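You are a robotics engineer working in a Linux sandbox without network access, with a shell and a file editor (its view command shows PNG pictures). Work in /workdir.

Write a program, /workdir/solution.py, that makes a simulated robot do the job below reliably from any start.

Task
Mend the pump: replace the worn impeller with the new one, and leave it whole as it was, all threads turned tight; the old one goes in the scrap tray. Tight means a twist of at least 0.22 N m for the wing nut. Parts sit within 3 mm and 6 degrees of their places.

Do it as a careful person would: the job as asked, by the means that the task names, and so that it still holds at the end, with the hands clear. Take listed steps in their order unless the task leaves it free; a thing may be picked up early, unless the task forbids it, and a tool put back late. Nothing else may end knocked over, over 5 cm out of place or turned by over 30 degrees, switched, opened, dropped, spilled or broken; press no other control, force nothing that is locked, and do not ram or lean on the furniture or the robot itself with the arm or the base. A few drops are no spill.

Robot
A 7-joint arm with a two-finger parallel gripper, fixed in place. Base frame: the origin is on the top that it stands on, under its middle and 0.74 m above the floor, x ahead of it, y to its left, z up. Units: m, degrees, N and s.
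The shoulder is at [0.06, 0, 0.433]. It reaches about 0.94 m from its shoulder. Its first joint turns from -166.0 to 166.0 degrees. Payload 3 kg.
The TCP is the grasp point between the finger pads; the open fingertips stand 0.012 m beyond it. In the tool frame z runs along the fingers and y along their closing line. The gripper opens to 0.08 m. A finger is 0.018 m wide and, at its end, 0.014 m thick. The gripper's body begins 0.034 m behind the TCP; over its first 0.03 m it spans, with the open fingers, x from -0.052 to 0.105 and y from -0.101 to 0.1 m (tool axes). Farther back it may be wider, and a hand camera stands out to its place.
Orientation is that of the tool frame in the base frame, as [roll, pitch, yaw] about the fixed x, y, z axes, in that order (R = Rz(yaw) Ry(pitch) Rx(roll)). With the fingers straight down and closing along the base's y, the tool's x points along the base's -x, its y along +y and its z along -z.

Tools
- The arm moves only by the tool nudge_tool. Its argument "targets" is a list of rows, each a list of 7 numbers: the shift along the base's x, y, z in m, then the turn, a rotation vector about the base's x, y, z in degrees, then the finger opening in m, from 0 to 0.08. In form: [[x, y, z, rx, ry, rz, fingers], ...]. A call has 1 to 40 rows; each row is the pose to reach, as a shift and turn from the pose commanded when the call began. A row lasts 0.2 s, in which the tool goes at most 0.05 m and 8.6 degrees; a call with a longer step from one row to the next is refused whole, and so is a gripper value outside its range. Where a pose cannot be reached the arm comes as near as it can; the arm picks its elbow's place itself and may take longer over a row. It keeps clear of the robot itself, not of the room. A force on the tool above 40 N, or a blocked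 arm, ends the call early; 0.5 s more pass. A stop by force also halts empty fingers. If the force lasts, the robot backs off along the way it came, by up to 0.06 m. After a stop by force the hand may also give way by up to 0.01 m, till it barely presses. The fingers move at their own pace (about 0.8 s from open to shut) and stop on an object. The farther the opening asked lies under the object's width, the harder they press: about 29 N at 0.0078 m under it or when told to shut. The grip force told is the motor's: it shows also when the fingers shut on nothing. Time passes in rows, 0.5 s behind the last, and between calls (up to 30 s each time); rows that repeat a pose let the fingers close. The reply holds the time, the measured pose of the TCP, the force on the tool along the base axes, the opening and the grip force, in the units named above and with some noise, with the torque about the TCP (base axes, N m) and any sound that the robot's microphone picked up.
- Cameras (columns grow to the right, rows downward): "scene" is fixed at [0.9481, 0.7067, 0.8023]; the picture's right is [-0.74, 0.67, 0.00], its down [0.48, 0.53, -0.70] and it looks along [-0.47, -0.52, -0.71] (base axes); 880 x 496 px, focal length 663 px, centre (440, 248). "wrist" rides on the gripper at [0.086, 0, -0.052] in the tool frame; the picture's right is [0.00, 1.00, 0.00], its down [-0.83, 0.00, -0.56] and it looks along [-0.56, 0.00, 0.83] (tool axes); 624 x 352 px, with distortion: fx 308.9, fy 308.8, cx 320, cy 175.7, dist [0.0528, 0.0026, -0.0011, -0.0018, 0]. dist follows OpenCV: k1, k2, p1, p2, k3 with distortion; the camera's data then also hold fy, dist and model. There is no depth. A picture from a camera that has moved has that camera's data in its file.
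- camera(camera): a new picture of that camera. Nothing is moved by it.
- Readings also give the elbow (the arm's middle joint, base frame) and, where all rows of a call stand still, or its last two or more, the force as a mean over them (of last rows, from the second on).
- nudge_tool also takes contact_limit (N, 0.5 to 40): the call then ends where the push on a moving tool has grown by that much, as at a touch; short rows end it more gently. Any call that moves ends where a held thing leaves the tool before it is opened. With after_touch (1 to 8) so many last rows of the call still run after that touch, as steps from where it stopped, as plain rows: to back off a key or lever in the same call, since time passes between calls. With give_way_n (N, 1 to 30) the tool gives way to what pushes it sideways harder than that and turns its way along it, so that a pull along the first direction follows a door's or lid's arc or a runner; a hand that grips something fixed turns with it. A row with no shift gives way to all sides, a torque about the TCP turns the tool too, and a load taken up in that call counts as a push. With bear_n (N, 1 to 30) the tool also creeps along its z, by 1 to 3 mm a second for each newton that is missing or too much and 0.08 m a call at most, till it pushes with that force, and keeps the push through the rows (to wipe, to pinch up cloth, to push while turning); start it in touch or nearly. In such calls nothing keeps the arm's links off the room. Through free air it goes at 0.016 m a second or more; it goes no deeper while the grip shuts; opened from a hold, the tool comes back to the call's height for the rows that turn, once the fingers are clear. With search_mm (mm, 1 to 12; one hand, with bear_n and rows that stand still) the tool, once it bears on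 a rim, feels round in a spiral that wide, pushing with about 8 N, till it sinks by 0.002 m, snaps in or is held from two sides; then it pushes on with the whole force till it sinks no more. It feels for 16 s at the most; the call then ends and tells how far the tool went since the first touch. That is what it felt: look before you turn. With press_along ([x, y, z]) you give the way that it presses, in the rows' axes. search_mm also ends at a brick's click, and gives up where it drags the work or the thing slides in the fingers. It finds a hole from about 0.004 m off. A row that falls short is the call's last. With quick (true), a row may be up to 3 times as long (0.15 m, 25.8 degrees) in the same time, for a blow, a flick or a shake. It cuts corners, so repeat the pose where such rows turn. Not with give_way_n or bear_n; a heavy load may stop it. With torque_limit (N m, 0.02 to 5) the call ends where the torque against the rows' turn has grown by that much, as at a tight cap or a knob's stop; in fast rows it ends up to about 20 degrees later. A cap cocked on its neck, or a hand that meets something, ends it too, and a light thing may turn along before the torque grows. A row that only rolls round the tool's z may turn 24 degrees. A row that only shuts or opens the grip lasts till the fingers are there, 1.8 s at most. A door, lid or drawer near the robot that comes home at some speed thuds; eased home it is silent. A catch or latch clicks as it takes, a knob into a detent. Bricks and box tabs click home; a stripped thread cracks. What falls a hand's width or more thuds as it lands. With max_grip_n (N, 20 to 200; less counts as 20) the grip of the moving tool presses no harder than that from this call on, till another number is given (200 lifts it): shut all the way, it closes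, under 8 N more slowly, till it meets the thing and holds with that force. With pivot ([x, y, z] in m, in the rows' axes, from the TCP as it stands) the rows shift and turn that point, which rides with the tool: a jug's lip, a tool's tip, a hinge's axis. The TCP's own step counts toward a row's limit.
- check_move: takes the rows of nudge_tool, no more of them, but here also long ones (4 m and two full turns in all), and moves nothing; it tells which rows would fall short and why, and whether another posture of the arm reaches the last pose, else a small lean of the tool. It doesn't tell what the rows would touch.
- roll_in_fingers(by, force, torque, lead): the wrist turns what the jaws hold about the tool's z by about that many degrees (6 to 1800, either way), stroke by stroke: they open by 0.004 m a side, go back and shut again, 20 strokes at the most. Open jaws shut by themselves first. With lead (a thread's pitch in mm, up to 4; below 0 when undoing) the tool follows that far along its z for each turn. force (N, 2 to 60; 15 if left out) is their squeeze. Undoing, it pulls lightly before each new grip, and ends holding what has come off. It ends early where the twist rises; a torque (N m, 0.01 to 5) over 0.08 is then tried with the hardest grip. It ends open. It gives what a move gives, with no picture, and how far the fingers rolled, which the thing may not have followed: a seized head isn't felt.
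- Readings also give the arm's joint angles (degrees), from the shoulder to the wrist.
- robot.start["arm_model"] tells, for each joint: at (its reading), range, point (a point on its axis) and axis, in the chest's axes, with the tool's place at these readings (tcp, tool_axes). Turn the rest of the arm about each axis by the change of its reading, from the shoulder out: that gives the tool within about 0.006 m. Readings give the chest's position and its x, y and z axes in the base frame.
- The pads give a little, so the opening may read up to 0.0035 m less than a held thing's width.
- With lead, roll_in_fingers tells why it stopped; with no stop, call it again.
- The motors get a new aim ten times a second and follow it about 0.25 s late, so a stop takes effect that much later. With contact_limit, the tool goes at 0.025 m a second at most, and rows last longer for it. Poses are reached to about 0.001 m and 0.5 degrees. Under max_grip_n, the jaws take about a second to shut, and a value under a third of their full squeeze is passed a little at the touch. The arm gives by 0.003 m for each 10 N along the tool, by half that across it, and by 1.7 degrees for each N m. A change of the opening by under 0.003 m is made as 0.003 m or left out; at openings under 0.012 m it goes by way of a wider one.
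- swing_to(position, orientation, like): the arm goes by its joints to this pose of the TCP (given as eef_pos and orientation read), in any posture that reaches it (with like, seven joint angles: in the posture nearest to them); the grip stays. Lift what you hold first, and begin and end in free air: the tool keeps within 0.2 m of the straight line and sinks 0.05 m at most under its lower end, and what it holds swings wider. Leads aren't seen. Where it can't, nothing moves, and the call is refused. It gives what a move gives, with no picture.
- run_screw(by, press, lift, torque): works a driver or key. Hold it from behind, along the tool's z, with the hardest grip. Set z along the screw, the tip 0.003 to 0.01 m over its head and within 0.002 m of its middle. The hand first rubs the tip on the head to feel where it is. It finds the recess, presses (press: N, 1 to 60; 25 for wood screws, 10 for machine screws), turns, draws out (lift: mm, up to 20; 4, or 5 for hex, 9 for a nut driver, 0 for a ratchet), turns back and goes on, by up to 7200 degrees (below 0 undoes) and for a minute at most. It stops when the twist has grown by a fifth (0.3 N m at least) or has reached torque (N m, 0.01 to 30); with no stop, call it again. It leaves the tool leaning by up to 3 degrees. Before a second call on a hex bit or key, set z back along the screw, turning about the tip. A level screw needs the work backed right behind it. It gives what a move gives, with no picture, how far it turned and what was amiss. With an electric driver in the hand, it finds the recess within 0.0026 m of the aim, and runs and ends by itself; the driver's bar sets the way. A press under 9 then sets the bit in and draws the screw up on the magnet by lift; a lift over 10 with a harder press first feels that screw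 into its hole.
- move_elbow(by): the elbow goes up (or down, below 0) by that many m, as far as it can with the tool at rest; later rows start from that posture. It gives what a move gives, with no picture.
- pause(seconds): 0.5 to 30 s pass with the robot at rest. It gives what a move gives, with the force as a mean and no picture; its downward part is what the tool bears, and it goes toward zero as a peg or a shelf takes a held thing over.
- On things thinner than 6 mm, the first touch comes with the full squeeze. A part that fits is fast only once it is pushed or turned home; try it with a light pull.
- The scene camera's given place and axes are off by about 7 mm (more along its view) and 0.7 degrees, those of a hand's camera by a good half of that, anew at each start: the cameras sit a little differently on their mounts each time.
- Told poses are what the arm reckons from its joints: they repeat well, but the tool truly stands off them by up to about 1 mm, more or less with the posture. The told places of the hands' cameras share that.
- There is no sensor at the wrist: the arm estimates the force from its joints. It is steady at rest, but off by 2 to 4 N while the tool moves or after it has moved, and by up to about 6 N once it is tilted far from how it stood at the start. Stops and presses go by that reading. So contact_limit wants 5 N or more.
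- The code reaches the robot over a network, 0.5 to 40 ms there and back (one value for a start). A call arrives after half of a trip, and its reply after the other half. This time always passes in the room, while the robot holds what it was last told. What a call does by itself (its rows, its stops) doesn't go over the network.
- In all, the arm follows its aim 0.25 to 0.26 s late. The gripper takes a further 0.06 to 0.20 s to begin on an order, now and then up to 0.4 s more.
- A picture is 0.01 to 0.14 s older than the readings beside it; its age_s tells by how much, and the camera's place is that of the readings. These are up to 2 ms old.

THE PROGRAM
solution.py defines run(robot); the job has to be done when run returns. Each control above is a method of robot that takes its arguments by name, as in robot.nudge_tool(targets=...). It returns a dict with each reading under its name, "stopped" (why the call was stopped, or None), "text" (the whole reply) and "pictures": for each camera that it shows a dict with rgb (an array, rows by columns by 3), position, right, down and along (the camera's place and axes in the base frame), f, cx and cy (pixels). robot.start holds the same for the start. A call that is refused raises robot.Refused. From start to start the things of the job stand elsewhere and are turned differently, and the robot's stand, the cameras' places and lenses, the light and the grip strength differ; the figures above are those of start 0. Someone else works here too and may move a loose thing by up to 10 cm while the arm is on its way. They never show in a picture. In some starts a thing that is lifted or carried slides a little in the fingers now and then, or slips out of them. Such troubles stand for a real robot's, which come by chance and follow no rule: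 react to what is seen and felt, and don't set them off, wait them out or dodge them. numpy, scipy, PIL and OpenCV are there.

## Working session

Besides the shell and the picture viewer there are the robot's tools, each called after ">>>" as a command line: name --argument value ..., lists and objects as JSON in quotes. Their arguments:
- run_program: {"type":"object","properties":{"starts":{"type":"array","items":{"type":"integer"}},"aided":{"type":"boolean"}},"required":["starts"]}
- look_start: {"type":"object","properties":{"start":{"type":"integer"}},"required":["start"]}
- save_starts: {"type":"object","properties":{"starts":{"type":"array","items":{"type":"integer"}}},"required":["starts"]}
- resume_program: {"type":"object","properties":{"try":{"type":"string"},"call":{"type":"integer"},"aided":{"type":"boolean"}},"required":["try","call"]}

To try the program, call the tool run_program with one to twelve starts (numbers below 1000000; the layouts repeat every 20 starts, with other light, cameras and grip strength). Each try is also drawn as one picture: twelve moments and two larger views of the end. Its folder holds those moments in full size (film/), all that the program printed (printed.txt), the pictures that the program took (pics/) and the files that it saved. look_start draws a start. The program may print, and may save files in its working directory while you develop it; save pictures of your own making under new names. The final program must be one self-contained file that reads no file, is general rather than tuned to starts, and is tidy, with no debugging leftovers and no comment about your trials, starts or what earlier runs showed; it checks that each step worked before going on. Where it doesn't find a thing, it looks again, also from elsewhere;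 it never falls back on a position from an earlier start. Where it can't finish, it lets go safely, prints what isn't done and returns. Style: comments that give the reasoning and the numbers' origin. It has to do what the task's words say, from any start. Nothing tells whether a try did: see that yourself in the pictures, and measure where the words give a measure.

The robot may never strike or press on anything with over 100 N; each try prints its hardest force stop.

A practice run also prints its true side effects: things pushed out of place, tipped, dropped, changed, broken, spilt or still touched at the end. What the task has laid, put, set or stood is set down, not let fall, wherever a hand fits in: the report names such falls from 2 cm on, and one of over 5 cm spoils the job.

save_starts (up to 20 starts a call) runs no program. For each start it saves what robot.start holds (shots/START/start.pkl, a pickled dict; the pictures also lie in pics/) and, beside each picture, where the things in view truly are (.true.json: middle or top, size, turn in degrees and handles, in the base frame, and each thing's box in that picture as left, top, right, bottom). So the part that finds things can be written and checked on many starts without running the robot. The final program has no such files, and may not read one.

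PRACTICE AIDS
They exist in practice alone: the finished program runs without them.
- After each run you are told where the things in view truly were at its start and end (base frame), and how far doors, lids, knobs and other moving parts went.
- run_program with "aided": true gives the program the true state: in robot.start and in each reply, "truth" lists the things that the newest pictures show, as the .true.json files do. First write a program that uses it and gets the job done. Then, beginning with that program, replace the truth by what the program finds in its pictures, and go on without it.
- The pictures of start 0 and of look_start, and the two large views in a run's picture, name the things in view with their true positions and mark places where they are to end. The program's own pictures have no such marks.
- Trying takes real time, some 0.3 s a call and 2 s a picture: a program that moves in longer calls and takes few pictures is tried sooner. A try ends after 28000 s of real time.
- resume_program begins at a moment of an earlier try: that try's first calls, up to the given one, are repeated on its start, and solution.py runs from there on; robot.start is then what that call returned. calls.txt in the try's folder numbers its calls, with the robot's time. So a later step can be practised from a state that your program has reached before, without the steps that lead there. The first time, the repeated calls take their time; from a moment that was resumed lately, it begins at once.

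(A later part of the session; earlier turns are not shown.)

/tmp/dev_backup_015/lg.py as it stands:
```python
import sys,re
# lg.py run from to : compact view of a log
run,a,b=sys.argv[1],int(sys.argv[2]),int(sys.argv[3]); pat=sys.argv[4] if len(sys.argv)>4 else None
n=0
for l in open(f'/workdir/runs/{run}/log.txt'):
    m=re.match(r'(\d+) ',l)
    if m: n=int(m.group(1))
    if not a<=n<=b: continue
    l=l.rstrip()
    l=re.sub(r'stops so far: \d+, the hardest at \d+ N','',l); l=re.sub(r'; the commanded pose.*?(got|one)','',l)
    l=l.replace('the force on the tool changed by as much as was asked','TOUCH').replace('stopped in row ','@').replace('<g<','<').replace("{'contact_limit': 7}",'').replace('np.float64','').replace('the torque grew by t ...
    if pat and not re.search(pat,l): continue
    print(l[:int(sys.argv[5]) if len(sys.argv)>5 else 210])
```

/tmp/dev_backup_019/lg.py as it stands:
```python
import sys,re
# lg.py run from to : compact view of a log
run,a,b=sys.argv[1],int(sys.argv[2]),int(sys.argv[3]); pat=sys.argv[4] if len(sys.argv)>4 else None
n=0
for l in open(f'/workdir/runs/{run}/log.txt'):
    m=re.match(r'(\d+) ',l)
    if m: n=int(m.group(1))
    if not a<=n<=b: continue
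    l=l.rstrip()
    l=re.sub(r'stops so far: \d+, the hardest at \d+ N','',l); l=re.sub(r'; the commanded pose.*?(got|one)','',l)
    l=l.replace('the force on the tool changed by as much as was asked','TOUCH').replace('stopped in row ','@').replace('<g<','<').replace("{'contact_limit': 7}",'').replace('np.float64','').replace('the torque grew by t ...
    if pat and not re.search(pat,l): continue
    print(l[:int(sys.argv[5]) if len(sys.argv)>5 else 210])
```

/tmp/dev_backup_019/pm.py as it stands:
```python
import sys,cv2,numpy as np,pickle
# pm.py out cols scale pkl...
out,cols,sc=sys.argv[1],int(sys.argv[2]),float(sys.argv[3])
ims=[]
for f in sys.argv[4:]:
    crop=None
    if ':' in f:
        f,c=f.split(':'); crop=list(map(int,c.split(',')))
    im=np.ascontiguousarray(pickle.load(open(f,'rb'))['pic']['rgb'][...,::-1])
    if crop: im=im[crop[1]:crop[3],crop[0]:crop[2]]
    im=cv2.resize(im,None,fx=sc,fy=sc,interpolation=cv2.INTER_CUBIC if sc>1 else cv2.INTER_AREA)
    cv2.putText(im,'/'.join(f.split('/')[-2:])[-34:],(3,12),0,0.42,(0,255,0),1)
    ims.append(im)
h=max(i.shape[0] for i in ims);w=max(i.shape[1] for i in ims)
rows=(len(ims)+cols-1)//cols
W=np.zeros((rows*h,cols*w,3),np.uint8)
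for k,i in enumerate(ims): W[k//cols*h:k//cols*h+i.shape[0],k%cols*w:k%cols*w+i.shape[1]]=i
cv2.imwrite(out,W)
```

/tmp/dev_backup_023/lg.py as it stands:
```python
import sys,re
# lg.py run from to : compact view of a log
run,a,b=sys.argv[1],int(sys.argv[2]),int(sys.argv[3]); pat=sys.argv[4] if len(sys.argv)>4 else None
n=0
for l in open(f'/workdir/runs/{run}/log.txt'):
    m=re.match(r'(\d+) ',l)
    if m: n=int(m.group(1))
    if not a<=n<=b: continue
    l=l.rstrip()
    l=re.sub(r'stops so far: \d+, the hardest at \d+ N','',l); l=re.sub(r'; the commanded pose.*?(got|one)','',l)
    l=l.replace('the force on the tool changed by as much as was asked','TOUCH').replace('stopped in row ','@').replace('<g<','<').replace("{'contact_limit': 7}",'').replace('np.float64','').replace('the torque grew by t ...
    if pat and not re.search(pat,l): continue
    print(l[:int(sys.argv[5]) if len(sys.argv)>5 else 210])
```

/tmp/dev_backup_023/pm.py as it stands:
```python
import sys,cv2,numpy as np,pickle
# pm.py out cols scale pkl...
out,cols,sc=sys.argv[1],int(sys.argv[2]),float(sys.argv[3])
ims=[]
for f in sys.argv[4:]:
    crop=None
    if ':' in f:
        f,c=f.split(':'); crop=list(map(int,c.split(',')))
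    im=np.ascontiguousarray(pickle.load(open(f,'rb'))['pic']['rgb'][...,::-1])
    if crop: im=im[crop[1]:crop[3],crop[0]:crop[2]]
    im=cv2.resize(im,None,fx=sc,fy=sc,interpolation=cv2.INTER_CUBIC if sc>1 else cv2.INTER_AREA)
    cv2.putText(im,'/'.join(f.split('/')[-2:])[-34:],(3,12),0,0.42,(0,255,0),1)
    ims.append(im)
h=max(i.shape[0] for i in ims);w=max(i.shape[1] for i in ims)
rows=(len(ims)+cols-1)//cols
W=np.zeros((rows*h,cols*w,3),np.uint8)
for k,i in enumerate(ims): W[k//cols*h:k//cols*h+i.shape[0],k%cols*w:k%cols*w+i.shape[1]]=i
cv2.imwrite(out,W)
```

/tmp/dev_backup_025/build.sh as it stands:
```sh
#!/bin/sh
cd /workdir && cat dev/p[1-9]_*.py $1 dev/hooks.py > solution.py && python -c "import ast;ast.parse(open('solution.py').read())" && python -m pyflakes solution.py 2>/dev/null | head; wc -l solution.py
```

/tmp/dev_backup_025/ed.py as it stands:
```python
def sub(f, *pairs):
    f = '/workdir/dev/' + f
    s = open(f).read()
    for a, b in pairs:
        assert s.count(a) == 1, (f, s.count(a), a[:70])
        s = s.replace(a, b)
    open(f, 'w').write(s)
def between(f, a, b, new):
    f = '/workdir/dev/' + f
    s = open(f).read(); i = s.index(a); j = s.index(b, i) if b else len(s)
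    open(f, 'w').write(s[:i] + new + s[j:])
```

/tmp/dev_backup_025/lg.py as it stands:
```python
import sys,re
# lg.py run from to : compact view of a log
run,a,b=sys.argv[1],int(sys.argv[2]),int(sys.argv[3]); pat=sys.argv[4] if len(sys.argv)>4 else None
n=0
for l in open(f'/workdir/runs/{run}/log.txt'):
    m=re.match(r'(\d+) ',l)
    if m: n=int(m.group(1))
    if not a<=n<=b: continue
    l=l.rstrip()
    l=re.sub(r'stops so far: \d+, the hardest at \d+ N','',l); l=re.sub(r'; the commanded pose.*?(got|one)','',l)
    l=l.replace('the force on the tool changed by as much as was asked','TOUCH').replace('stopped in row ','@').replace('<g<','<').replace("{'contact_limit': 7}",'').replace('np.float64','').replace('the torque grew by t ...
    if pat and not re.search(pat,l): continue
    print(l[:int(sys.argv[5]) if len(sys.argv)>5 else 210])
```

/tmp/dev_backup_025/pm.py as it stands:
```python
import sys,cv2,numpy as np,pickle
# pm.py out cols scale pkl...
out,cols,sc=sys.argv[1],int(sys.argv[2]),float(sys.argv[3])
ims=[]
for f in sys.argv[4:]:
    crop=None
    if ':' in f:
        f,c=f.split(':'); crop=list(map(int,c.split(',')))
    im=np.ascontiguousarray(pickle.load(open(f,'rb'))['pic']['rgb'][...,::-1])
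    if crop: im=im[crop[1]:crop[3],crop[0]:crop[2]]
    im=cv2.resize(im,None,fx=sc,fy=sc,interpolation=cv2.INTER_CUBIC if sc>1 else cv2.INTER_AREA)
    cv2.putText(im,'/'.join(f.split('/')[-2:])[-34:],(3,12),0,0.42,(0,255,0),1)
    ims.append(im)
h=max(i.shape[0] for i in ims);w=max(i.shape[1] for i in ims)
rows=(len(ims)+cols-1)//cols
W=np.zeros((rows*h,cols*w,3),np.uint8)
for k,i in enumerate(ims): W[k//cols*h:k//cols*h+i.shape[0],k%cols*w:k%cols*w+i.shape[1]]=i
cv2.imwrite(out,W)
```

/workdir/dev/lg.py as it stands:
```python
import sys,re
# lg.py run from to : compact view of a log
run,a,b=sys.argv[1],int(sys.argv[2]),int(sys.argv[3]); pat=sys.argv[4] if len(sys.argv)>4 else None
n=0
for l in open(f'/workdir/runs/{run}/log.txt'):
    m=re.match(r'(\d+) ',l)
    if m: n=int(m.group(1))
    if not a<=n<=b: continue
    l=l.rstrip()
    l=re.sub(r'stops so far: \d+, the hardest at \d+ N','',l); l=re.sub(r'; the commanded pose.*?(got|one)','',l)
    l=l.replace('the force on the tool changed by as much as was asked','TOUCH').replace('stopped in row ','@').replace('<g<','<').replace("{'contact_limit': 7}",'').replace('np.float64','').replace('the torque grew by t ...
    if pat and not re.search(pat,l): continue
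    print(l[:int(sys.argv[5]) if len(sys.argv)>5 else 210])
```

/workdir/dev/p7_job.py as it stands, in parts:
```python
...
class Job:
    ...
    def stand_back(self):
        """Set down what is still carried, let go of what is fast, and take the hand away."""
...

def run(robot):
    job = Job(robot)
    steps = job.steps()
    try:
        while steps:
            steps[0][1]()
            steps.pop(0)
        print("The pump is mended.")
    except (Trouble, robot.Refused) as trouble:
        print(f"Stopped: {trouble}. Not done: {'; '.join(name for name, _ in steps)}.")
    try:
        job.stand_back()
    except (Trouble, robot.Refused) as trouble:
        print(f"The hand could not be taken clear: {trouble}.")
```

```bash
cd /workdir && ls runs/028_start100/ | sed -n 20,80p | tr '\n' ' '; python dev/pm.py /tmp/a.png 2 1.3 runs/028_start100/c0489.pkl runs/028_start100/c0492.pkl runs/028_start100/c050[2-9].pkl; python dev/lg.py 028_start100 499 560 '>>|PIC' 220; python dev/lg.py 028_start100 0 499 'yoke|survey' 220
```

```text
c0379.pkl c0383.pkl c0395.pkl c0406.pkl c0411.pkl c0419.pkl c0428.pkl c0431.pkl c0453.pkl c0457.pkl c0462.pkl c0466.pkl c0489.pkl c0492.pkl c0503.pkl c0505.pkl c0508.pkl c0510.pkl c0513.pkl c0515.pkl c0520.pkl c0524.pkl c0540.pkl c0543.pkl c0547.pkl c0550.pkl c0674.pkl c0678.pkl c0809.pkl c0813.pkl calls.txt film film.png log.txt pics printed.txt solution.py 503 PIC views<find_fallen<find_again clamp yoke(661, 177, 12) y-176.0 t0
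505 PIC views<find_fallen<find_again
508 PIC views<find_fallen<find_again
510 PIC views<find_fallen<find_again
513 PIC views<find_fallen<find_again
515 PIC views<find_fallen<find_again
   >> fallen_in ('yoke', 0.79, '[659.3, 192.2, 0.0] y34.2', 0, 499)
   >> find_again ('yoke', '[659.3, 192.2, 0.0] y34.2', 0, True)
520 PIC watch<take<pick_up
   >> watch ('yoke', True, '[660.0, 191.9, -0.0] y34.2')
524 PIC watch<take<pick_up
   >> watch ('yoke', True, '[658.4, 191.9, -0.0] y34.4')
   >> close_on ('yoke', True, '[659.2, 191.9, -0.0] y34.4', [-0.1, -0.0, 21.2])
   >> insert ('yoke', True)
540 PIC inspect<seated<fit clamp yoke(481, 156, 105) y180.0 t0
543 PIC inspect<seated<fit
   >> seated ('yoke', True, [1.2, 0.1, 0.2], -0.1, 0.3)
547 PIC watch<take<pick_up
   >> watch ('first wing nut', True, '[695.1, 90.3, -0.0] y149.9')
550 PIC watch<take<pick_up
   >> watch ('first wing nut', True, '[694.1, 90.3, -0.0] y149.6')
   >> close_on ('first wing nut', True, '[694.6, 90.3, -0.0] y149.9', [-0.9, 0.0, 14.4])
1 5s travel<look_from_above<find_pump<survey [510.3, 174.5, 330.0] y21.2 l34 F [-1, -1, 2] T -0.2 w80.0 j [110, 4, 87, -4]
2 6s travel<look_from_above<find_pump<survey [510.4, 176.1, 329.9] y21.3 l34 F [-1, -1, 2] T -0.32 w80.0 j [109, 4, 87, -4]
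3 PIC look_from_above<find_pump<survey new impeller(493, 64, 10) y-174.0 t0 impeller cup(480, 170, 76) y180.0 t0 clamp yoke(480, 156, 105) y180.0 t0 wing nut(480, 114, 109) y-180.0 t0 wing nut(528, 198, 109) y-180.0 t0 w
4 8s travel<survey<look_round [552.1, 107.4, 329.3] y21.3 l34 F [-1, 1, 2] T -0.35 w80.0 j [105, 2, 88, -11]
5 9s travel<survey<look_round [552.5, 108.2, 329.2] y21.3 l34 F [-2, 0, 2] T -0.33 w80.0 j [105, 2, 88, -11]
6 PIC survey<look_round
7 10s travel<survey<look_round [541.4, 135.3, 329.4] y21.4 l34 F [-1, -1, 0] T -0.35 w80.0 j [106, 3, 88, -8]
8 11s travel<survey<look_round [541.9, 135.7, 329.2] y21.3 l34 F [-1, -1, 0] T -0.33 w80.0 j [105, 3, 88, -8]
9 PIC survey<look_round
10 12s travel<survey<look_round [505.0, 229.1, 329.8] y21.4 l34 F [-1, -2, 0] T -0.2 w80.0 j [105, 6, 89, 0]
11 13s travel<survey<look_round [505.3, 228.6, 329.8] y21.3 l34 F [-1, -2, 0] T -0.2 w80.0 j [105, 6, 89, 0]
12 PIC survey<look_round
13 14s travel<survey<look_round [494.1, 256.3, 329.4] y21.3 l34 F [0, 0, -1] T -0.32 w80.0 j [105, 8, 89, 2]
14 14s travel<survey<look_round [494.0, 256.3, 329.1] y21.3 l34 F [0, 0, -1] T -0.32 w80.0 j [105, 8, 89, 2]
15 PIC survey<look_round
16 18s travel<survey<look_round [476.9, 172.4, 182.1] y-38.5 l-0 F [-1, -2, 1] T -0.07 w80.0 j [146, 14, 20, 50]
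17 19s travel<survey<look_round [476.8, 172.5, 182.2] y-38.4 l-0 F [-1, -2, 1] T -0.05 w80.0 j [146, 14, 20, 50]
18 PIC survey<look_round
19 22s travel<survey<look_round [517.8, 179.7, 174.6] y21.5 l30 F [-1, 0, 0] T -0.09 w80.0 j [114, 4, 65, -3]
20 23s travel<survey<look_round [518.2, 179.5, 174.9] y21.6 l30 F [-1, 0, 0] T -0.08 w80.0 j [114, 4, 65, -3]
21 PIC survey<look_round
22 26s travel<survey<look_round [482.8, 157.4, 182.1] y81.7 l-0 F [-3, -2, 0] T -0.2 w80.0 j [146, -2, 20, -60]
23 27s travel<survey<look_round [482.8, 157.6, 182.0] y81.6 l-0 F [-3, -3, 1] T -0.2 w80.0 j [146, -2, 20, -59]
24 PIC survey<look_round
25 29s travel<survey<look_round [563.4, 187.9, 181.3] y121.5 l-0 F [0, -2, 1] T -0.14 w80.0 j [129, -7, 27, -96]
26 30s travel<survey<look_round [563.3, 188.1, 181.4] y121.4 l-0 F [0, -2, 2] T -0.14 w80.0 j [129, -7, 27, -96]
27 PIC survey<look_round
28 32s travel<survey<look_round [493.2, 165.3, 181.9] y171.6 l0 F [0, -2, 1] T -0.09 w80.0 j [143, -13, 21, -140]
29 33s travel<survey<look_round [493.3, 165.7, 181.8] y171.3 l-0 F [0, -2, 1] T -0.11 w80.0 j [143, -13, 21, -140]
30 PIC survey<look_round
   >> survey ('[479.8, 169.9, 0.0] y0.1', 2)
235 PIC park<take_off clamp yoke(480, 156, 105) y-180.0 t0 wing nut(695, 90, 9) y-31.0 t0 wing nut(739, 260, 153) y-62.0 t0
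   >> close_on ('yoke', True, '[479.8, 169.9, 93.0] y30.1', [-0.1, -0.0, 20.5])
353 PIC park<take_off clamp yoke(661, 176, 151) y-177.0 t0 wing nut(614, 285, 9) y-26.0 t0
   >> park ('yoke', '[661.2, 190.4, 0.0] y33.1')
369 PIC park<take_off impeller cup(739, 30, 148) y168.0 t0 clamp yoke(660, 176, 12) y-177.0 t0
   >> watch ('yoke', True, '[657.7, 189.6, 0.0] y32.9')
   >> watch ('yoke', True, '[659.9, 191.6, 0.0] y33.2')
   >> close_on ('yoke', True, '[659.1, 190.5, 0.0] y33.2', [-0.9, -0.0, 20.9])
```

View /tmp/a.png

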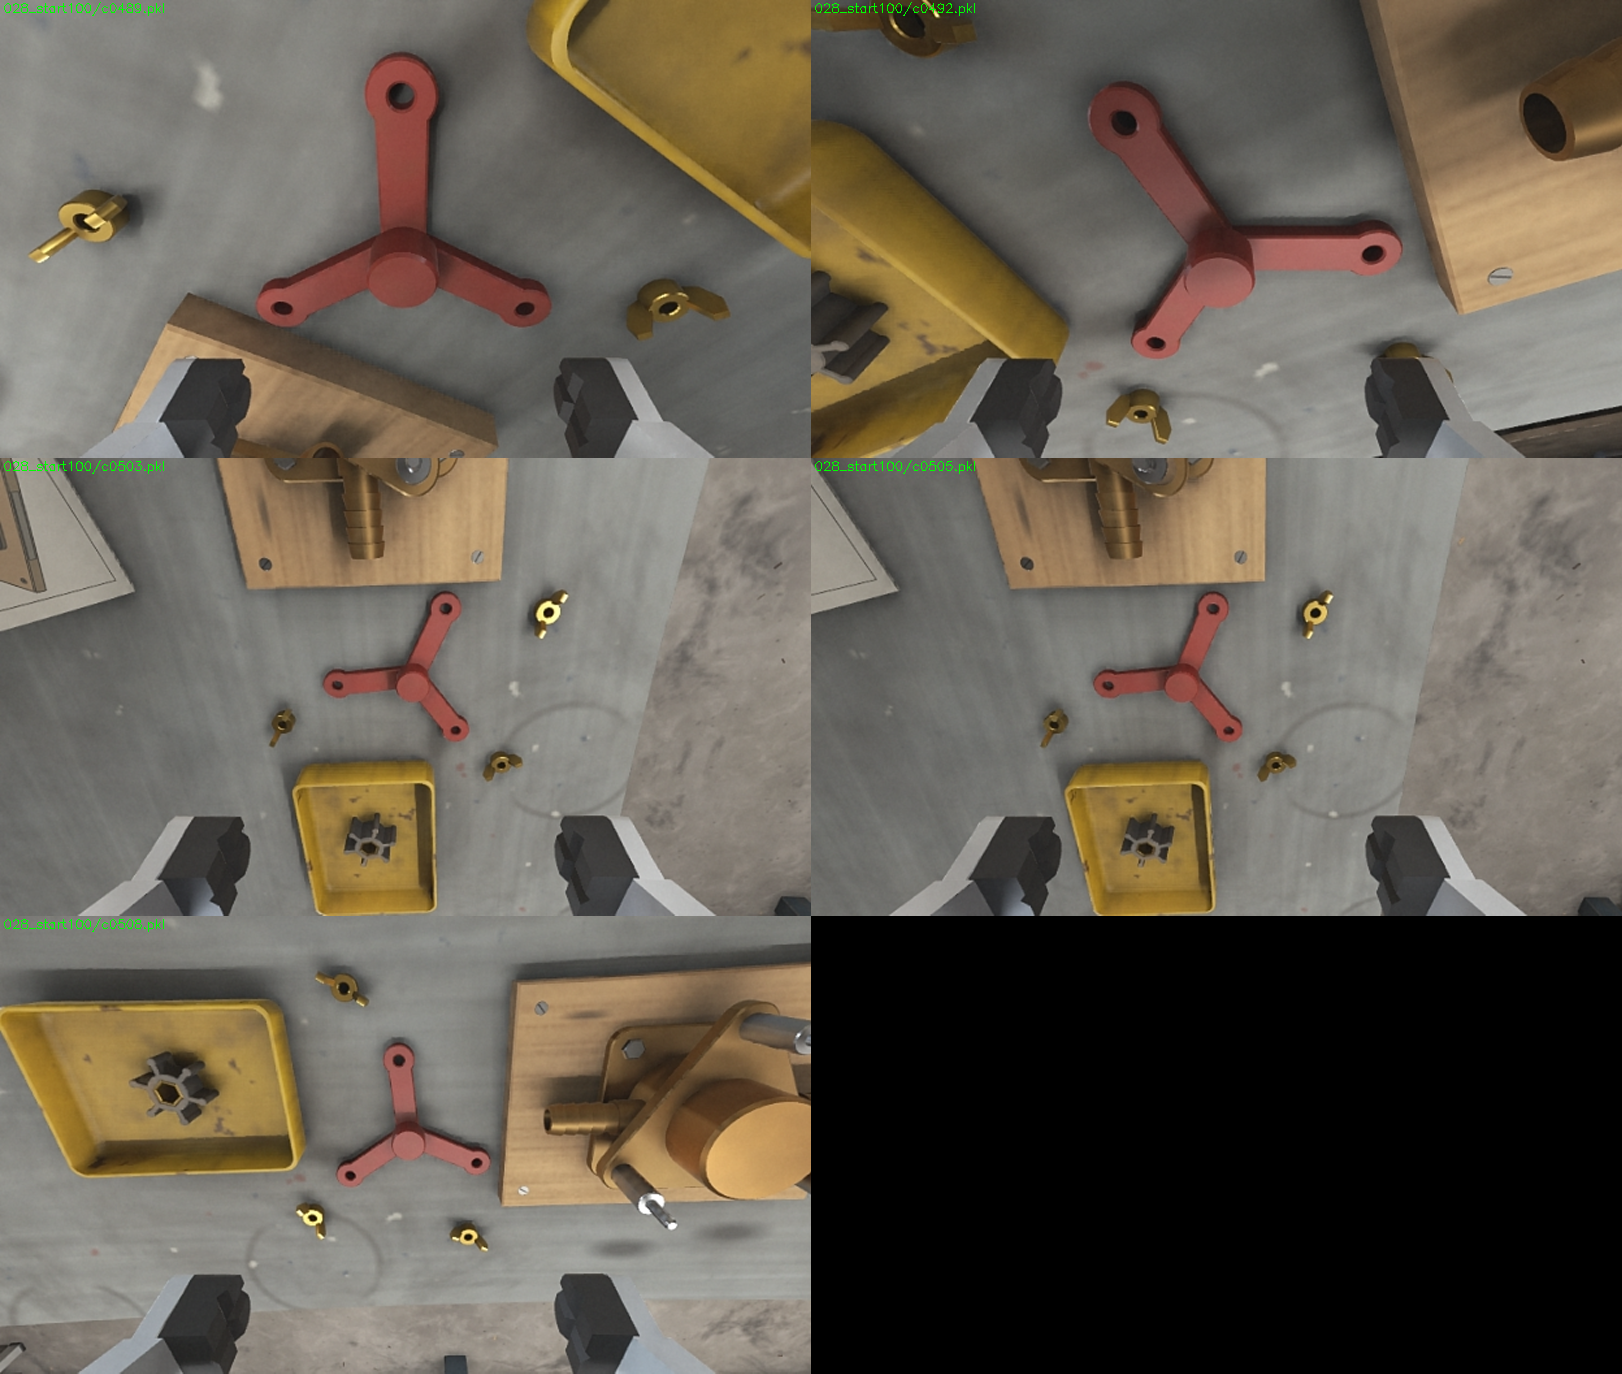

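```bash
cd /workdir && for d in runs/0[12]*; do [ -f $d/log.txt ] && grep -n -o "passed its limit at [0-9]* N" $d/log.txt | sed "s#^#$d #"; done | awk '{print $1, $2, $(NF-1)}' | sort -k3 -n | tail -30; echo; grep -h "passed its limit" runs/02[2-8]*/log.txt | cut -c1-130 | head -30; python dev/lg.py 028_start106 0 2000 '>> (watch|locate|park)' 160
```

```text
runs/014_start3 399:passed 40
runs/014_start5 406:passed 40
runs/015_start20 687:passed 40
runs/015_start20 698:passed 40
runs/015_start30 322:passed 40
runs/015_start30 674:passed 40
runs/015_start31 681:passed 40
runs/015_start32 665:passed 40
runs/019_start16 526:passed 40
runs/019_start26 531:passed 40
runs/019_start31 557:passed 40
runs/023_start6 649:passed 40
runs/025_start3 565:passed 40
runs/028_start100 563:passed 40
runs/025_start3 773:passed 43
runs/016_start8 416:passed 44
runs/025_start17 659:passed 44
runs/016_start5 267:passed 46
runs/016_start8 466:passed 52
runs/016_start1 304:passed 53
runs/016_start10 267:passed 53
runs/025_start17 663:passed 53
runs/016_start8 291:passed 55
runs/015_start31 670:passed 56
runs/016_start5 392:passed 57
runs/016_start5 443:passed 60
runs/025_start1 1146:passed 62
runs/014_start0 408:passed 66
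runs/016_start8 481:passed 66
runs/016_start5 459:passed 99

566 890s _slippy<press<insert<fit [290.4, 390.5, 112.8] y74.9 l0 F [-1, -2, 6] T 0.02 w26.4 j [143, -3, 11, -12]  stops so far: 1,
1031 1928s _slippy<travel<go<views [261.3, -341.2, 261.5] y-26.2 l-2 F [0, 1, -2] T -0.03 w80.0 j [157, -16, 28, -21]  stops so fa
585 995s _slippy<jaws<close_on<grab [337.9, 191.5, 26.3] y84.3 l13 F [-27, -4, 5] T -0.01 w29.4 j [150, 7, 3, -47]  stops so far: 
587 997s _slippy<rise<travel<go [338.4, 185.3, 28.9] y83.5 l14 F [5, -8, 2] T 0.04 w14.9 j [150, 7, 4, -47]  stops so far: 2, the 
504 832s _slippy<feel_to<grab<pick_up [332.2, 51.3, 32.2] y1.6 l12 F [2, 0, 2] T 0.12 w49.7 j [151, 75, 11, -49] {'contact_limit':
695 1239s _slippy<travel<go<views [639.5, -337.1, 292.7] y129.9 l7 F [2, 4, 3] T -0.16 w79.9 j [104, 7, 42, -164]  stops so far: 2
494 741s feel_to<take<pick_up<fit [658.2, 189.8, 21.2] y63.0 l-0 F [-1, -1, 1] T -0.16 w43.6 j [99, 30, 27, -64] {'contact_limit':
   >> locate ('scrap tray', '[546.7, 604.3, 0.0] y45.6')
   >> locate ('scrap tray', '[540.8, 609.0, 0.0] y44.8')
   >> locate ('new impeller', '[340.2, 241.8, 0.0] y27.1')
   >> locate ('new impeller', '[339.6, 243.9, 0.0] y29.0')
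   >> park ('first wing nut', '[406.9, 612.3, 0.0] y173.0')
   >> park ('second wing nut', '[357.5, 583.9, 0.0] y175.5')
   >> park ('third wing nut', '[304.3, 565.9, 0.0] y-151.1')
   >> park ('yoke', '[495.7, 446.2, 0.0] y105.7')
   >> park ('cup', '[420.2, 541.4, 0.0] y56.2')
   >> locate ('scrap tray', '[536.2, 608.5, 0.0] y45.3')
   >> watch ('new impeller', True, '[340.2, 242.7, 0.0] y27.5')
   >> park ('new impeller', '[438.7, 332.7, 0.0] y-138.6')
   >> watch ('new impeller', True, '[438.1, 332.7, -0.0] y-138.5')
   >> watch ('new impeller', True, '[438.3, 332.2, -0.0] y-138.6')
   >> watch ('cup', True, '[419.9, 541.3, 0.0] y56.2')
   >> watch ('cup', True, '[420.3, 542.0, 0.0] y56.2')
   >> watch ('yoke', True, '[495.4, 445.8, -0.0] y105.7')
   >> watch ('yoke', True, '[494.9, 446.6, -0.0] y105.7')
   >> watch ('first wing nut', True, '[406.1, 612.2, -0.0] y173.2')
   >> watch ('first wing nut', True, '[405.2, 611.8, -0.0] y173.3')
   >> watch ('second wing nut', True, '[355.9, 583.4, 0.0] y175.7')
   >> watch ('second wing nut', True, '[357.2, 583.7, 0.0] y175.7')
   >> watch ('third wing nut', True, '[303.5, 565.0, 0.0] y-151.5')
   >> watch ('third wing nut', False, '[261.5, 528.6, -0.0] y-153.1')
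   >> watch ('third wing nut', False, '[229.3, 500.5, 0.0] y-147.7')
   >> watch ('third wing nut', True, '[229.9, 501.3, 0.0] y-148.9')
   >> park ('third wing nut', '[384.9, 547.9, 0.0] y174.5')
   >> watch ('third wing nut', False, '[385.9, 547.4, -0.0] y156.8')
   >> watch ('third wing nut', True, '[385.0, 548.2, -0.0] y155.9')
   >> watch ('third wing nut', True, '[385.6, 547.0, -0.0] y155.5')
```

```bash
cd /workdir && head -30 dev/solution_024.py; cat dev/ed.py; cat dev/an.sh; cat start0/pics/000_scene.json | head -c 600; ls start0 start0/pics
```

```text
from functools import cached_property, partial

import numpy as np
import cv2
from scipy.optimize import least_squares, minimize
from scipy.spatial.transform import Rotation as Rot

UP = np.array([0.0, 0.0, 1.0])


class Trouble(Exception):
    """A step did not work and cannot be put right."""


class Lost(Trouble):
    """A part has slipped out of the fingers, or does not stand where it was put."""


def wrap(angle, period=360.0):
    return (angle + period / 2) % period - period / 2


def heading(angle):
    return np.array([np.cos(np.radians(angle)), np.sin(np.radians(angle)), 0.0])


def angle_of(v):
    return float(np.degrees(np.arctan2(v[1], v[0])))


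def sub(f, *pairs):
    f = '/workdir/dev/' + f
    s = open(f).read()
    for a, b in pairs:
        assert s.count(a) == 1, (f, s.count(a), a[:70])
        s = s.replace(a, b)
    open(f, 'w').write(s)
def between(f, a, b, new):
    f = '/workdir/dev/' + f
    s = open(f).read(); i = s.index(a); j = s.index(b, i) if b else len(s)
    open(f, 'w').write(s[:i] + new + s[j:])
#!/bin/bash
# anomalies of a run
for d in /workdir/runs/$1_start*; do echo "== ${d##*start}"; awk '/^[0-9]+ /{n=$1} /passed its limit|blocked|REFUSED|fell short|unflip/{print substr($0,1,170)} /   >> (INJ|SLIP|find_again|grab)|>> (close_on|seated|insert).*False|>> watch.*False|start_thread.*, 0\)/{print n, $0}' $d/log.txt | sed 's/   >> //; s/ impeller//; s/ wing nut//; s/np.False_/False/' | cut -c1-170 | head -${2:-12}; done
{"position": [0.9481, 0.7067, 0.8023], "right": [-0.7399, 0.6727, 0.0], "down": [0.4801, 0.5281, -0.7004], "along": [-0.4712, -0.5182, -0.7137], "f": 662.7, "cx": 440.0, "cy": 248.0, "age_s": 0.049}start0:
pics

start0/pics:
000_scene.json
000_scene.png
000_wrist.json
000_wrist.png
```

View /workdir/start0/pics/000_scene.png

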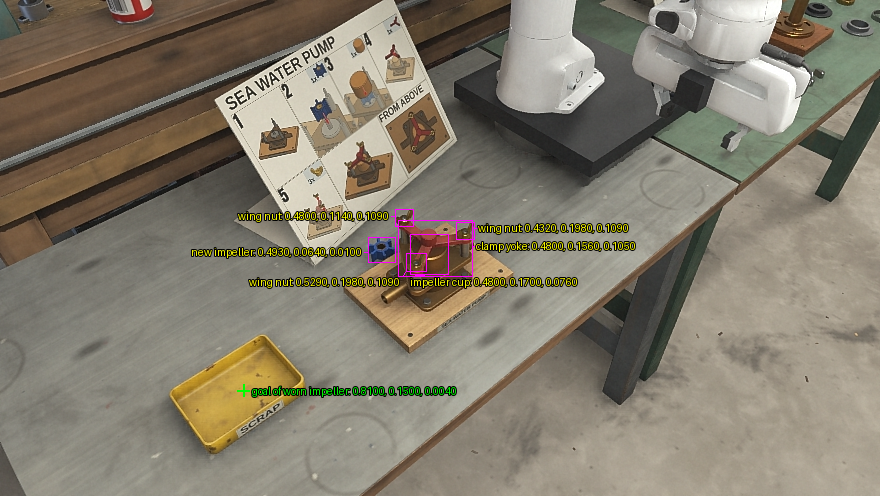

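```bash
cd /workdir && cp -r dev /tmp/dev_backup_028 && python - <<'E'
exec(open('/workdir/dev/ed.py').read())
sub('p1_motion.py', ('from functools import cached_property, partial\n', '''"""Mend the pump: wing nuts, yoke and cup off, the worn impeller into the scrap tray, the new one in, all back on.

Things are found by laying models of their outlines on the hand camera's pictures, after that camera has been
calibrated on the yoke. The models' sizes, the seats' heights and the thread are measured from pictures of the
parts and by touch; the hand's sizes and the arm's give are the robot's data. Each part is looked at again just
before it is taken, since it may have been moved, and one that slips is looked for and stood up again.
Lengths are in m, angles in degrees, forces in N.
"""
from functools import cached_property, partial
'''))
between('p7_job.py', 'def run(robot):', None, '''def run(robot):
    job = Job(robot)
    steps = job.steps()
    setbacks = (Trouble, robot.Refused, ValueError, cv2.error)   # the last two: a picture that yields no fit
    try:
        while steps:
            steps[0][1]()
            steps.pop(0)
        print("The pump is mended.")
    except setbacks as trouble:
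        print(f"Stopped: {trouble}. Not done: {'; '.join(name for name, _ in steps)}.")
    try:
        job.stand_back()
    except setbacks as trouble:
        print(f"The hand could not be taken clear: {trouble}.")
''')
E
dev/build.sh; tail -5 solution.py
```

```text
1916 solution.py
def _sl(self, picture, pose, reach):
    r = _slide(self, picture, pose, reach)
    if self is WORN_IMPELLER: log('   >> worn slide', round(r[0], 2), _pp(pose), _pp(r[1]))
    return r
Shape.slide = _sl
```

>>> run_program --starts '[124,129,132,133,134,136,137,138,140,143,146,150]' --aided false

```text
start 124: the program ran to its end; ended at 1357 s after 911 calls; force stops 0; side effects: none; picture: runs/032_start124/film.png
truly, at the start (base frame, m): new impeller middle [0.319, 0.151, 0.01], turned 9.0 degrees; impeller cup middle [0.48, 0.12, 0.076], turned 180.0 degrees; clamp yoke middle [0.48, 0.106, 0.105], turned 180.0 degrees; wing nut middle [0.48, 0.064, 0.109], turned 180.0 degrees; wing nut middle [0.529, 0.148, 0.109], turned 180.0 degrees; wing nut middle [0.432, 0.148, 0.109], turned 180.0 degrees; pump scrap top [0.81, 0.1, 0.004], turned 180.0 degrees; wire spool middle [0.418, -0.427, 0.323], turned -125.0 degrees; wire spool middle [0.34, -0.427, 0.323], turned 139.0 degrees; penetrating oil can middle [0.62, -0.44, 0.381], turned 0.0 degrees; pump leaflet middle [0.403, -0.16, 0.133], turned -176.0 degrees; swaging press lever middle [0.57, -0.589, 0.446], turned to -0.0 degrees (shut 0.0, open 100.0)
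truly, at the end (base frame, m): impeller cup middle [0.48, 0.12, 0.076], turned -175.0 degrees; clamp yoke middle [0.481, 0.106, 0.104], turned 180.0 degrees; wing nut middle [0.48, 0.064, 0.109], turned -172.0 degrees; wing nut middle [0.529, 0.148, 0.109], turned -28.0 degrees; wing nut middle [0.432, 0.148, 0.109], turned 159.0 degrees; worn impeller middle [0.811, 0.098, 0.014], turned 97.0 degrees; pump scrap top [0.811, 0.1, 0.004], turned 180.0 degrees; pump leaflet middle [0.403, -0.16, 0.133], turned -176.0 degrees; scrap tray middle [0.811, 0.1, 0.015], turned 180.0 degrees
truly, parts that move: swaging press lever turns from 0 (shut) to 100 (open) degrees: -0 at the start, -0 to -0 on the way, -0 at the end
The pump is mended.

start 129: the program ran to its end; ended at 1291 s after 878 calls; force stops 0; side effects: none; picture: runs/032_start129/film.png
truly, at the start (base frame, m): new impeller middle [0.348, 0.395, 0.01], turned 94.0 degrees; impeller cup middle [0.219, 0.46, 0.076], turned -135.0 degrees; clamp yoke middle [0.229, 0.45, 0.105], turned -135.0 degrees; wing nut middle [0.259, 0.42, 0.109], turned -135.0 degrees; wing nut middle [0.234, 0.514, 0.109], turned -135.0 degrees; wing nut middle [0.165, 0.445, 0.109], turned -135.0 degrees; pump scrap top [0.467, 0.679, 0.004], turned -135.0 degrees
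truly, at the end (base frame, m): impeller cup middle [0.219, 0.46, 0.076], turned -134.0 degrees; clamp yoke middle [0.23, 0.45, 0.104], turned -135.0 degrees; wing nut middle [0.259, 0.42, 0.109], turned -171.0 degrees; wing nut middle [0.234, 0.514, 0.109], turned 30.0 degrees; wing nut middle [0.165, 0.445, 0.109], turned -156.0 degrees; worn impeller middle [0.467, 0.657, 0.014], turned -122.0 degrees; pump scrap top [0.467, 0.679, 0.004], turned -135.0 degrees; pump leaflet middle [0.432, 0.222, 0.133], turned -129.0 degrees; scrap tray middle [0.467, 0.679, 0.015], turned -135.0 degrees
The pump is mended.

start 132: the program ran to its end; ended at 1265 s after 882 calls; force stops 0; side effects: none; picture: runs/032_start132/film.png
truly, at the start (base frame, m): new impeller middle [0.265, -0.348, 0.01], turned -117.0 degrees; impeller cup middle [0.389, -0.29, 0.076], turned 135.0 degrees; clamp yoke middle [0.379, -0.3, 0.105], turned 135.0 degrees; wing nut middle [0.349, -0.33, 0.109], turned 135.0 degrees; wing nut middle [0.443, -0.304, 0.109], turned 135.0 degrees; wing nut middle [0.374, -0.236, 0.109], turned 135.0 degrees; pump scrap top [0.608, -0.537, 0.004], turned 135.0 degrees; wire spool middle [-0.042, -0.633, 0.323], turned -170.0 degrees; penetrating oil can middle [0.092, -0.785, 0.381], turned -45.0 degrees; wire spool middle [-0.097, -0.578, 0.323], turned 94.0 degrees; pump leaflet middle [0.264, -0.568, 0.133], turned 131.0 degrees
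truly, at the end (base frame, m): impeller cup middle [0.389, -0.29, 0.076], turned 135.0 degrees; clamp yoke middle [0.379, -0.299, 0.104], turned 135.0 degrees; wing nut middle [0.349, -0.33, 0.109], turned -102.0 degrees; wing nut middle [0.443, -0.304, 0.109], turned -77.0 degrees; wing nut middle [0.374, -0.236, 0.109], turned -89.0 degrees; worn impeller middle [0.61, -0.539, 0.014], turned 105.0 degrees; pump scrap top [0.608, -0.538, 0.004], turned 135.0 degrees; pump leaflet middle [0.264, -0.568, 0.133], turned 131.0 degrees; scrap tray middle [0.608, -0.538, 0.015], turned 135.0 degrees
The pump is mended.

start 133: the program ran to its end; ended at 1291 s after 918 calls; force stops 0; side effects: none; picture: runs/032_start133/film.png
truly, at the start (base frame, m): new impeller middle [0.348, 0.201, 0.01], turned 165.0 degrees; impeller cup middle [0.48, 0.07, 0.076], turned 180.0 degrees; clamp yoke middle [0.48, 0.056, 0.105], turned 180.0 degrees; wing nut middle [0.48, 0.014, 0.109], turned 180.0 degrees; wing nut middle [0.529, 0.098, 0.109], turned 180.0 degrees; wing nut middle [0.432, 0.098, 0.109], turned 180.0 degrees; pump scrap top [0.81, 0.05, 0.004], turned 180.0 degrees; pump leaflet middle [0.416, -0.232, 0.133], turned 163.0 degrees
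truly, at the end (base frame, m): impeller cup middle [0.481, 0.07, 0.076], turned 180.0 degrees; clamp yoke middle [0.481, 0.056, 0.104], turned -180.0 degrees; wing nut middle [0.48, 0.014, 0.109], turned 162.0 degrees; wing nut middle [0.529, 0.098, 0.109], turned -28.0 degrees; wing nut middle [0.432, 0.098, 0.109], turned -41.0 degrees; worn impeller middle [0.81, 0.053, 0.014], turned 154.0 degrees; pump scrap top [0.811, 0.05, 0.004], turned 180.0 degrees; pump leaflet middle [0.416, -0.232, 0.133], turned 163.0 degrees; scrap tray middle [0.811, 0.05, 0.015], turned 180.0 degrees
The pump is mended.

start 134: the program ran to its end; ended at 1288 s after 898 calls; force stops 0; side effects: none; picture: runs/032_start134/film.png
truly, at the start (base frame, m): new impeller middle [0.658, 0.019, 0.01], turned 36.0 degrees; impeller cup middle [0.48, 0.12, 0.076], turned 180.0 degrees; clamp yoke middle [0.48, 0.106, 0.105], turned 180.0 degrees; wing nut middle [0.48, 0.064, 0.109], turned 180.0 degrees; wing nut middle [0.529, 0.148, 0.109], turned 180.0 degrees; wing nut middle [0.432, 0.148, 0.109], turned 180.0 degrees; pump scrap top [0.81, 0.1, 0.004], turned 180.0 degrees; scrap tray middle [0.81, 0.1, 0.015], turned 180.0 degrees
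truly, at the end (base frame, m): impeller cup middle [0.481, 0.12, 0.076], turned -180.0 degrees; clamp yoke middle [0.481, 0.106, 0.104], turned -180.0 degrees; wing nut middle [0.48, 0.064, 0.109], turned -44.0 degrees; wing nut middle [0.529, 0.148, 0.109], turned 24.0 degrees; wing nut middle [0.432, 0.148, 0.109], turned -160.0 degrees; worn impeller middle [0.81, 0.103, 0.014], turned 98.0 degrees; pump scrap top [0.811, 0.1, 0.004], turned 180.0 degrees; pump leaflet middle [0.528, -0.251, 0.133], turned -178.0 degrees; scrap tray middle [0.811, 0.1, 0.015], turned 180.0 degrees
The pump is mended.

start 136: the program ran to its end; ended at 1297 s after 883 calls; force stops 0; side effects: none; picture: runs/032_start136/film.png
truly, at the start (base frame, m): new impeller middle [0.484, -0.027, 0.01], turned -164.0 degrees; impeller cup middle [0.43, 0.12, 0.076], turned 180.0 degrees; clamp yoke middle [0.43, 0.106, 0.105], turned 180.0 degrees; wing nut middle [0.43, 0.064, 0.109], turned 180.0 degrees; wing nut middle [0.479, 0.148, 0.109], turned 180.0 degrees; wing nut middle [0.382, 0.148, 0.109], turned 180.0 degrees; pump scrap top [0.76, 0.1, 0.004], turned 180.0 degrees; pump leaflet middle [0.442, -0.245, 0.133], turned -178.0 degrees; wire spool middle [0.368, -0.427, 0.323], turned -125.0 degrees; wire spool middle [0.29, -0.427, 0.323], turned 139.0 degrees; swaging press lever middle [0.52, -0.589, 0.446], turned to -0.0 degrees (shut 0.0, open 100.0)
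truly, at the end (base frame, m): impeller cup middle [0.43, 0.12, 0.076], turned 180.0 degrees; clamp yoke middle [0.431, 0.106, 0.104], turned 180.0 degrees; wing nut middle [0.43, 0.064, 0.109], turned -40.0 degrees; wing nut middle [0.479, 0.148, 0.109], turned 22.0 degrees; wing nut middle [0.382, 0.148, 0.109], turned 149.0 degrees; worn impeller middle [0.761, 0.102, 0.014], turned 98.0 degrees; pump scrap top [0.76, 0.1, 0.004], turned 180.0 degrees; pump leaflet middle [0.442, -0.245, 0.133], turned -178.0 degrees; scrap tray middle [0.76, 0.1, 0.015], turned 180.0 degrees
truly, parts that move: swaging press lever turns from 0 (shut) to 100 (open) degrees: -0 at the start, -0 to -0 on the way, -0 at the end
The pump is mended.

start 137: the program ran to its end; ended at 1359 s after 936 calls; force stops 0; side effects: none; picture: runs/032_start137/film.png
truly, at the start (base frame, m): new impeller middle [0.356, 0.092, 0.01], turned -113.0 degrees; impeller cup middle [0.361, 0.318, 0.076], turned -135.0 degrees; clamp yoke middle [0.371, 0.308, 0.105], turned -135.0 degrees; wing nut middle [0.4, 0.279, 0.109], turned -135.0 degrees; wing nut middle [0.375, 0.372, 0.109], turned -135.0 degrees; wing nut middle [0.306, 0.304, 0.109], turned -135.0 degrees; pump scrap top [0.608, 0.538, 0.004], turned -135.0 degrees; wire spool middle [0.704, -0.112, 0.323], turned -80.0 degrees; wire spool middle [0.648, -0.168, 0.323], turned -176.0 degrees; wire spool middle [0.591, -0.224, 0.323], turned 162.0 degrees; penetrating oil can middle [0.856, 0.021, 0.381], turned 45.0 degrees; pump leaflet middle [0.669, 0.167, 0.133], turned -140.0 degrees; swaging press lever middle [0.926, -0.119, 0.446], turned to -0.0 degrees (shut 0.0, open 100.0)
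truly, at the end (base frame, m): impeller cup middle [0.361, 0.319, 0.076], turned -135.0 degrees; clamp yoke middle [0.37, 0.308, 0.104], turned -135.0 degrees; wing nut middle [0.4, 0.279, 0.109], turned -164.0 degrees; wing nut middle [0.375, 0.372, 0.109], turned -7.0 degrees; wing nut middle [0.306, 0.304, 0.109], turned -7.0 degrees; worn impeller middle [0.611, 0.538, 0.014], turned -166.0 degrees; pump scrap top [0.609, 0.538, 0.004], turned -135.0 degrees; pump leaflet middle [0.669, 0.167, 0.133], turned -140.0 degrees; scrap tray middle [0.609, 0.538, 0.015], turned -135.0 degrees
truly, parts that move: swaging press lever turns from 0 (shut) to 100 (open) degrees: -0 at the start, -0 to -0 on the way, -0 at the end
The pump is mended.

start 138: the program ran to its end; ended at 1526 s after 1047 calls; force stops 0; side effects: none; picture: runs/032_start138/film.png
truly, at the start (base frame, m): new impeller middle [0.235, 0.107, 0.01], turned 137.0 degrees; impeller cup middle [0.43, 0.17, 0.076], turned 180.0 degrees; clamp yoke middle [0.43, 0.156, 0.105], turned 180.0 degrees; wing nut middle [0.43, 0.114, 0.109], turned 180.0 degrees; wing nut middle [0.479, 0.198, 0.109], turned 180.0 degrees; wing nut middle [0.382, 0.198, 0.109], turned 180.0 degrees; pump scrap top [0.76, 0.15, 0.004], turned 180.0 degrees; pump leaflet middle [0.558, -0.14, 0.133], turned 161.0 degrees; scrap tray middle [0.76, 0.15, 0.015], turned 180.0 degrees; wire spool middle [0.368, -0.377, 0.323], turned -125.0 degrees
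truly, at the end (base frame, m): impeller cup middle [0.43, 0.17, 0.076], turned 180.0 degrees; clamp yoke middle [0.43, 0.155, 0.104], turned 180.0 degrees; wing nut middle [0.43, 0.114, 0.109], turned -55.0 degrees; wing nut middle [0.479, 0.198, 0.109], turned 32.0 degrees; wing nut middle [0.382, 0.198, 0.109], turned 154.0 degrees; worn impeller middle [0.76, 0.153, 0.014], turned 102.0 degrees; pump scrap top [0.761, 0.15, 0.004], turned 180.0 degrees; pump leaflet middle [0.558, -0.14, 0.133], turned 161.0 degrees; scrap tray middle [0.761, 0.15, 0.015], turned 180.0 degrees
The pump is mended.

start 140: the program ran to its end; ended at 1302 s after 901 calls; force stops 0; side effects: none; picture: runs/032_start140/film.png
truly, at the start (base frame, m): new impeller middle [0.493, 0.064, 0.01], turned -174.0 degrees; impeller cup middle [0.48, 0.17, 0.076], turned 180.0 degrees; clamp yoke middle [0.48, 0.156, 0.105], turned 180.0 degrees; wing nut middle [0.48, 0.114, 0.109], turned 180.0 degrees; wing nut middle [0.529, 0.198, 0.109], turned 180.0 degrees; wing nut middle [0.432, 0.198, 0.109], turned 180.0 degrees; pump scrap top [0.81, 0.15, 0.004], turned 180.0 degrees; pump leaflet middle [0.409, -0.127, 0.133], turned -167.0 degrees; wire spool middle [0.418, -0.377, 0.323], turned -125.0 degrees; wire spool middle [0.34, -0.377, 0.323], turned 139.0 degrees
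truly, at the end (base frame, m): impeller cup middle [0.481, 0.17, 0.076], turned 180.0 degrees; clamp yoke middle [0.481, 0.156, 0.104], turned 180.0 degrees; wing nut middle [0.48, 0.114, 0.109], turned -165.0 degrees; wing nut middle [0.529, 0.198, 0.109], turned -8.0 degrees; wing nut middle [0.432, 0.198, 0.109], turned 156.0 degrees; worn impeller middle [0.81, 0.153, 0.014], turned 101.0 degrees; pump scrap top [0.812, 0.15, 0.004], turned 180.0 degrees; pump leaflet middle [0.409, -0.127, 0.133], turned -167.0 degrees; scrap tray middle [0.812, 0.15, 0.015], turned 180.0 degrees
The pump is mended.

start 143: the program ran to its end; ended at 1288 s after 893 calls; force stops 0; side effects: none; picture: runs/032_start143/film.png
truly, at the start (base frame, m): new impeller middle [0.484, -0.076, 0.01], turned -50.0 degrees; impeller cup middle [0.43, 0.12, 0.076], turned 180.0 degrees; clamp yoke middle [0.43, 0.106, 0.105], turned 180.0 degrees; wing nut middle [0.43, 0.064, 0.109], turned 180.0 degrees; wing nut middle [0.479, 0.148, 0.109], turned 180.0 degrees; wing nut middle [0.382, 0.148, 0.109], turned 180.0 degrees; pump scrap top [0.76, 0.1, 0.004], turned 180.0 degrees; scrap tray middle [0.76, 0.1, 0.015], turned 180.0 degrees; pump leaflet middle [0.47, -0.241, 0.133], turned 178.0 degrees
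truly, at the end (base frame, m): impeller cup middle [0.431, 0.12, 0.076], turned -180.0 degrees; clamp yoke middle [0.43, 0.106, 0.104], turned 180.0 degrees; wing nut middle [0.43, 0.064, 0.109], turned -34.0 degrees; wing nut middle [0.479, 0.148, 0.109], turned 36.0 degrees; wing nut middle [0.382, 0.148, 0.109], turned 153.0 degrees; worn impeller middle [0.76, 0.104, 0.014], turned 98.0 degrees; pump scrap top [0.761, 0.1, 0.004], turned 180.0 degrees; pump leaflet middle [0.47, -0.241, 0.133], turned 178.0 degrees; scrap tray middle [0.761, 0.1, 0.015], turned 180.0 degrees
The pump is mended.

start 146: the program ran to its end; ended at 1298 s after 889 calls; force stops 0; side effects: none; picture: runs/032_start146/film.png
truly, at the start (base frame, m): new impeller middle [0.34, 0.243, 0.01], turned 87.0 degrees; impeller cup middle [0.29, 0.389, 0.076], turned -135.0 degrees; clamp yoke middle [0.3, 0.379, 0.105], turned -135.0 degrees; wing nut middle [0.329, 0.349, 0.109], turned -135.0 degrees; wing nut middle [0.304, 0.443, 0.109], turned -135.0 degrees; wing nut middle [0.236, 0.374, 0.109], turned -135.0 degrees; pump scrap top [0.537, 0.608, 0.004], turned -135.0 degrees; wire spool middle [0.633, -0.042, 0.323], turned -80.0 degrees; pump leaflet middle [0.534, 0.176, 0.133], turned -125.0 degrees
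truly, at the end (base frame, m): impeller cup middle [0.289, 0.389, 0.076], turned -135.0 degrees; clamp yoke middle [0.3, 0.379, 0.104], turned -135.0 degrees; wing nut middle [0.329, 0.349, 0.109], turned -129.0 degrees; wing nut middle [0.304, 0.443, 0.109], turned 22.0 degrees; wing nut middle [0.236, 0.374, 0.109], turned -168.0 degrees; worn impeller middle [0.548, 0.602, 0.014], turned -69.0 degrees; pump scrap top [0.538, 0.609, 0.004], turned -135.0 degrees; pump leaflet middle [0.534, 0.176, 0.133], turned -125.0 degrees; scrap tray middle [0.538, 0.609, 0.015], turned -135.0 degrees
The pump is mended.

start 150: the program ran to its end; ended at 1316 s after 896 calls; force stops 0; side effects: none; picture: runs/032_start150/film.png
truly, at the start (base frame, m): new impeller middle [0.447, 0.304, 0.01], turned 4.0 degrees; impeller cup middle [0.48, 0.17, 0.076], turned 180.0 degrees; clamp yoke middle [0.48, 0.156, 0.105], turned 180.0 degrees; wing nut middle [0.48, 0.114, 0.109], turned 180.0 degrees; wing nut middle [0.529, 0.198, 0.109], turned 180.0 degrees; wing nut middle [0.432, 0.198, 0.109], turned 180.0 degrees; pump scrap top [0.81, 0.15, 0.004], turned 180.0 degrees
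truly, at the end (base frame, m): impeller cup middle [0.48, 0.169, 0.076], turned 98.0 degrees; clamp yoke middle [0.48, 0.156, 0.104], turned -180.0 degrees; wing nut middle [0.48, 0.114, 0.109], turned -32.0 degrees; wing nut middle [0.529, 0.198, 0.109], turned -16.0 degrees; wing nut middle [0.432, 0.198, 0.109], turned 152.0 degrees; worn impeller middle [0.814, 0.148, 0.014], turned 101.0 degrees; pump scrap top [0.811, 0.15, 0.004], turned 180.0 degrees; pump leaflet middle [0.507, -0.125, 0.133], turned -169.0 degrees; scrap tray middle [0.811, 0.15, 0.015], turned 180.0 degrees
The pump is mended.
```

```bash
cd /workdir && ls runs | tail -14 && dev/an.sh 032 14; echo; for d in runs/032_start*; do echo -n "${d##*start}: "; grep '>> run_down' $d/log.txt | sed 's/.*nut., //; s/np.float64//g' | tr '\n' ' '; echo; done; grep -l -i "crack\|thud" runs/032_*/log.txt
```

```text
030_start110
031_start110
032_start124
032_start129
032_start132
032_start133
032_start134
032_start136
032_start137
032_start138
032_start140
032_start143
032_start146
032_start150
== 124
341 SLIPPED
349 find_again ('third', '[479.9, 63.5, 106.0] y121.2', 0, False)
== 129
== 132
== 133
== 134
== 136
== 137
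415 watch ('new', False, '[439.9, 145.4, 0.0] y11.2')
== 138
511 SLIPPED
531 find_again ('yoke', '[616.6, 49.9, 0.0] y6.2', 0, True)
696 start_thread ('second', 0)
723 start_thread ('second', 0)
749 start_thread ('second', 0)
== 140
416 watch ('new', False, '[492.0, 66.2, 0.0] y6.8')
== 143
== 146
== 150
467 watch ('cup', False, '[634.5, 70.7, 0.0] y0.0')

124: 6.09, 0.58, 0.0153) 6.079, 0.56, 0.0149) 6.089, 0.57, 0.0149) 
129: 6.082, 0.56, 0.0152) 6.111, 0.62, 0.0148) 6.118, 0.58, 0.0152) 
132: 6.063, 0.62, 0.0149) 6.104, 0.59, 0.0149) 6.109, 0.6, 0.0149) 
133: 6.067, 0.73, 0.0147) 6.109, 0.85, 0.0145) 6.139, 0.69, 0.0147) 
134: 6.07, 0.71, 0.0148) 6.093, 0.82, 0.0146) 6.105, 0.64, 0.0148) 
136: 6.086, 0.57, 0.0151) 6.117, 0.57, 0.0148) 6.102, 0.61, 0.0148) 
137: 6.119, 0.66, 0.0148) 6.121, 0.66, 0.0148) 6.149, 0.7, 0.0148) 
138: 6.064, 0.58, 0.0148) 6.12, 0.69, 0.0148) 6.162, 0.72, 0.0148) 
140: 6.044, 0.57, 0.0149) 6.109, 0.67, 0.0149) 6.086, 0.64, 0.0149) 
143: 6.037, 0.61, 0.0147) 6.111, 0.68, 0.0147) 6.081, 0.71, 0.0147) 
146: 6.07, 0.58, 0.0151) 6.109, 0.59, 0.0151) 6.089, 0.57, 0.0148) 
150: 6.071, 0.66, 0.0148) 6.117, 0.57, 0.0148) 6.093, 0.63, 0.0148) 
```

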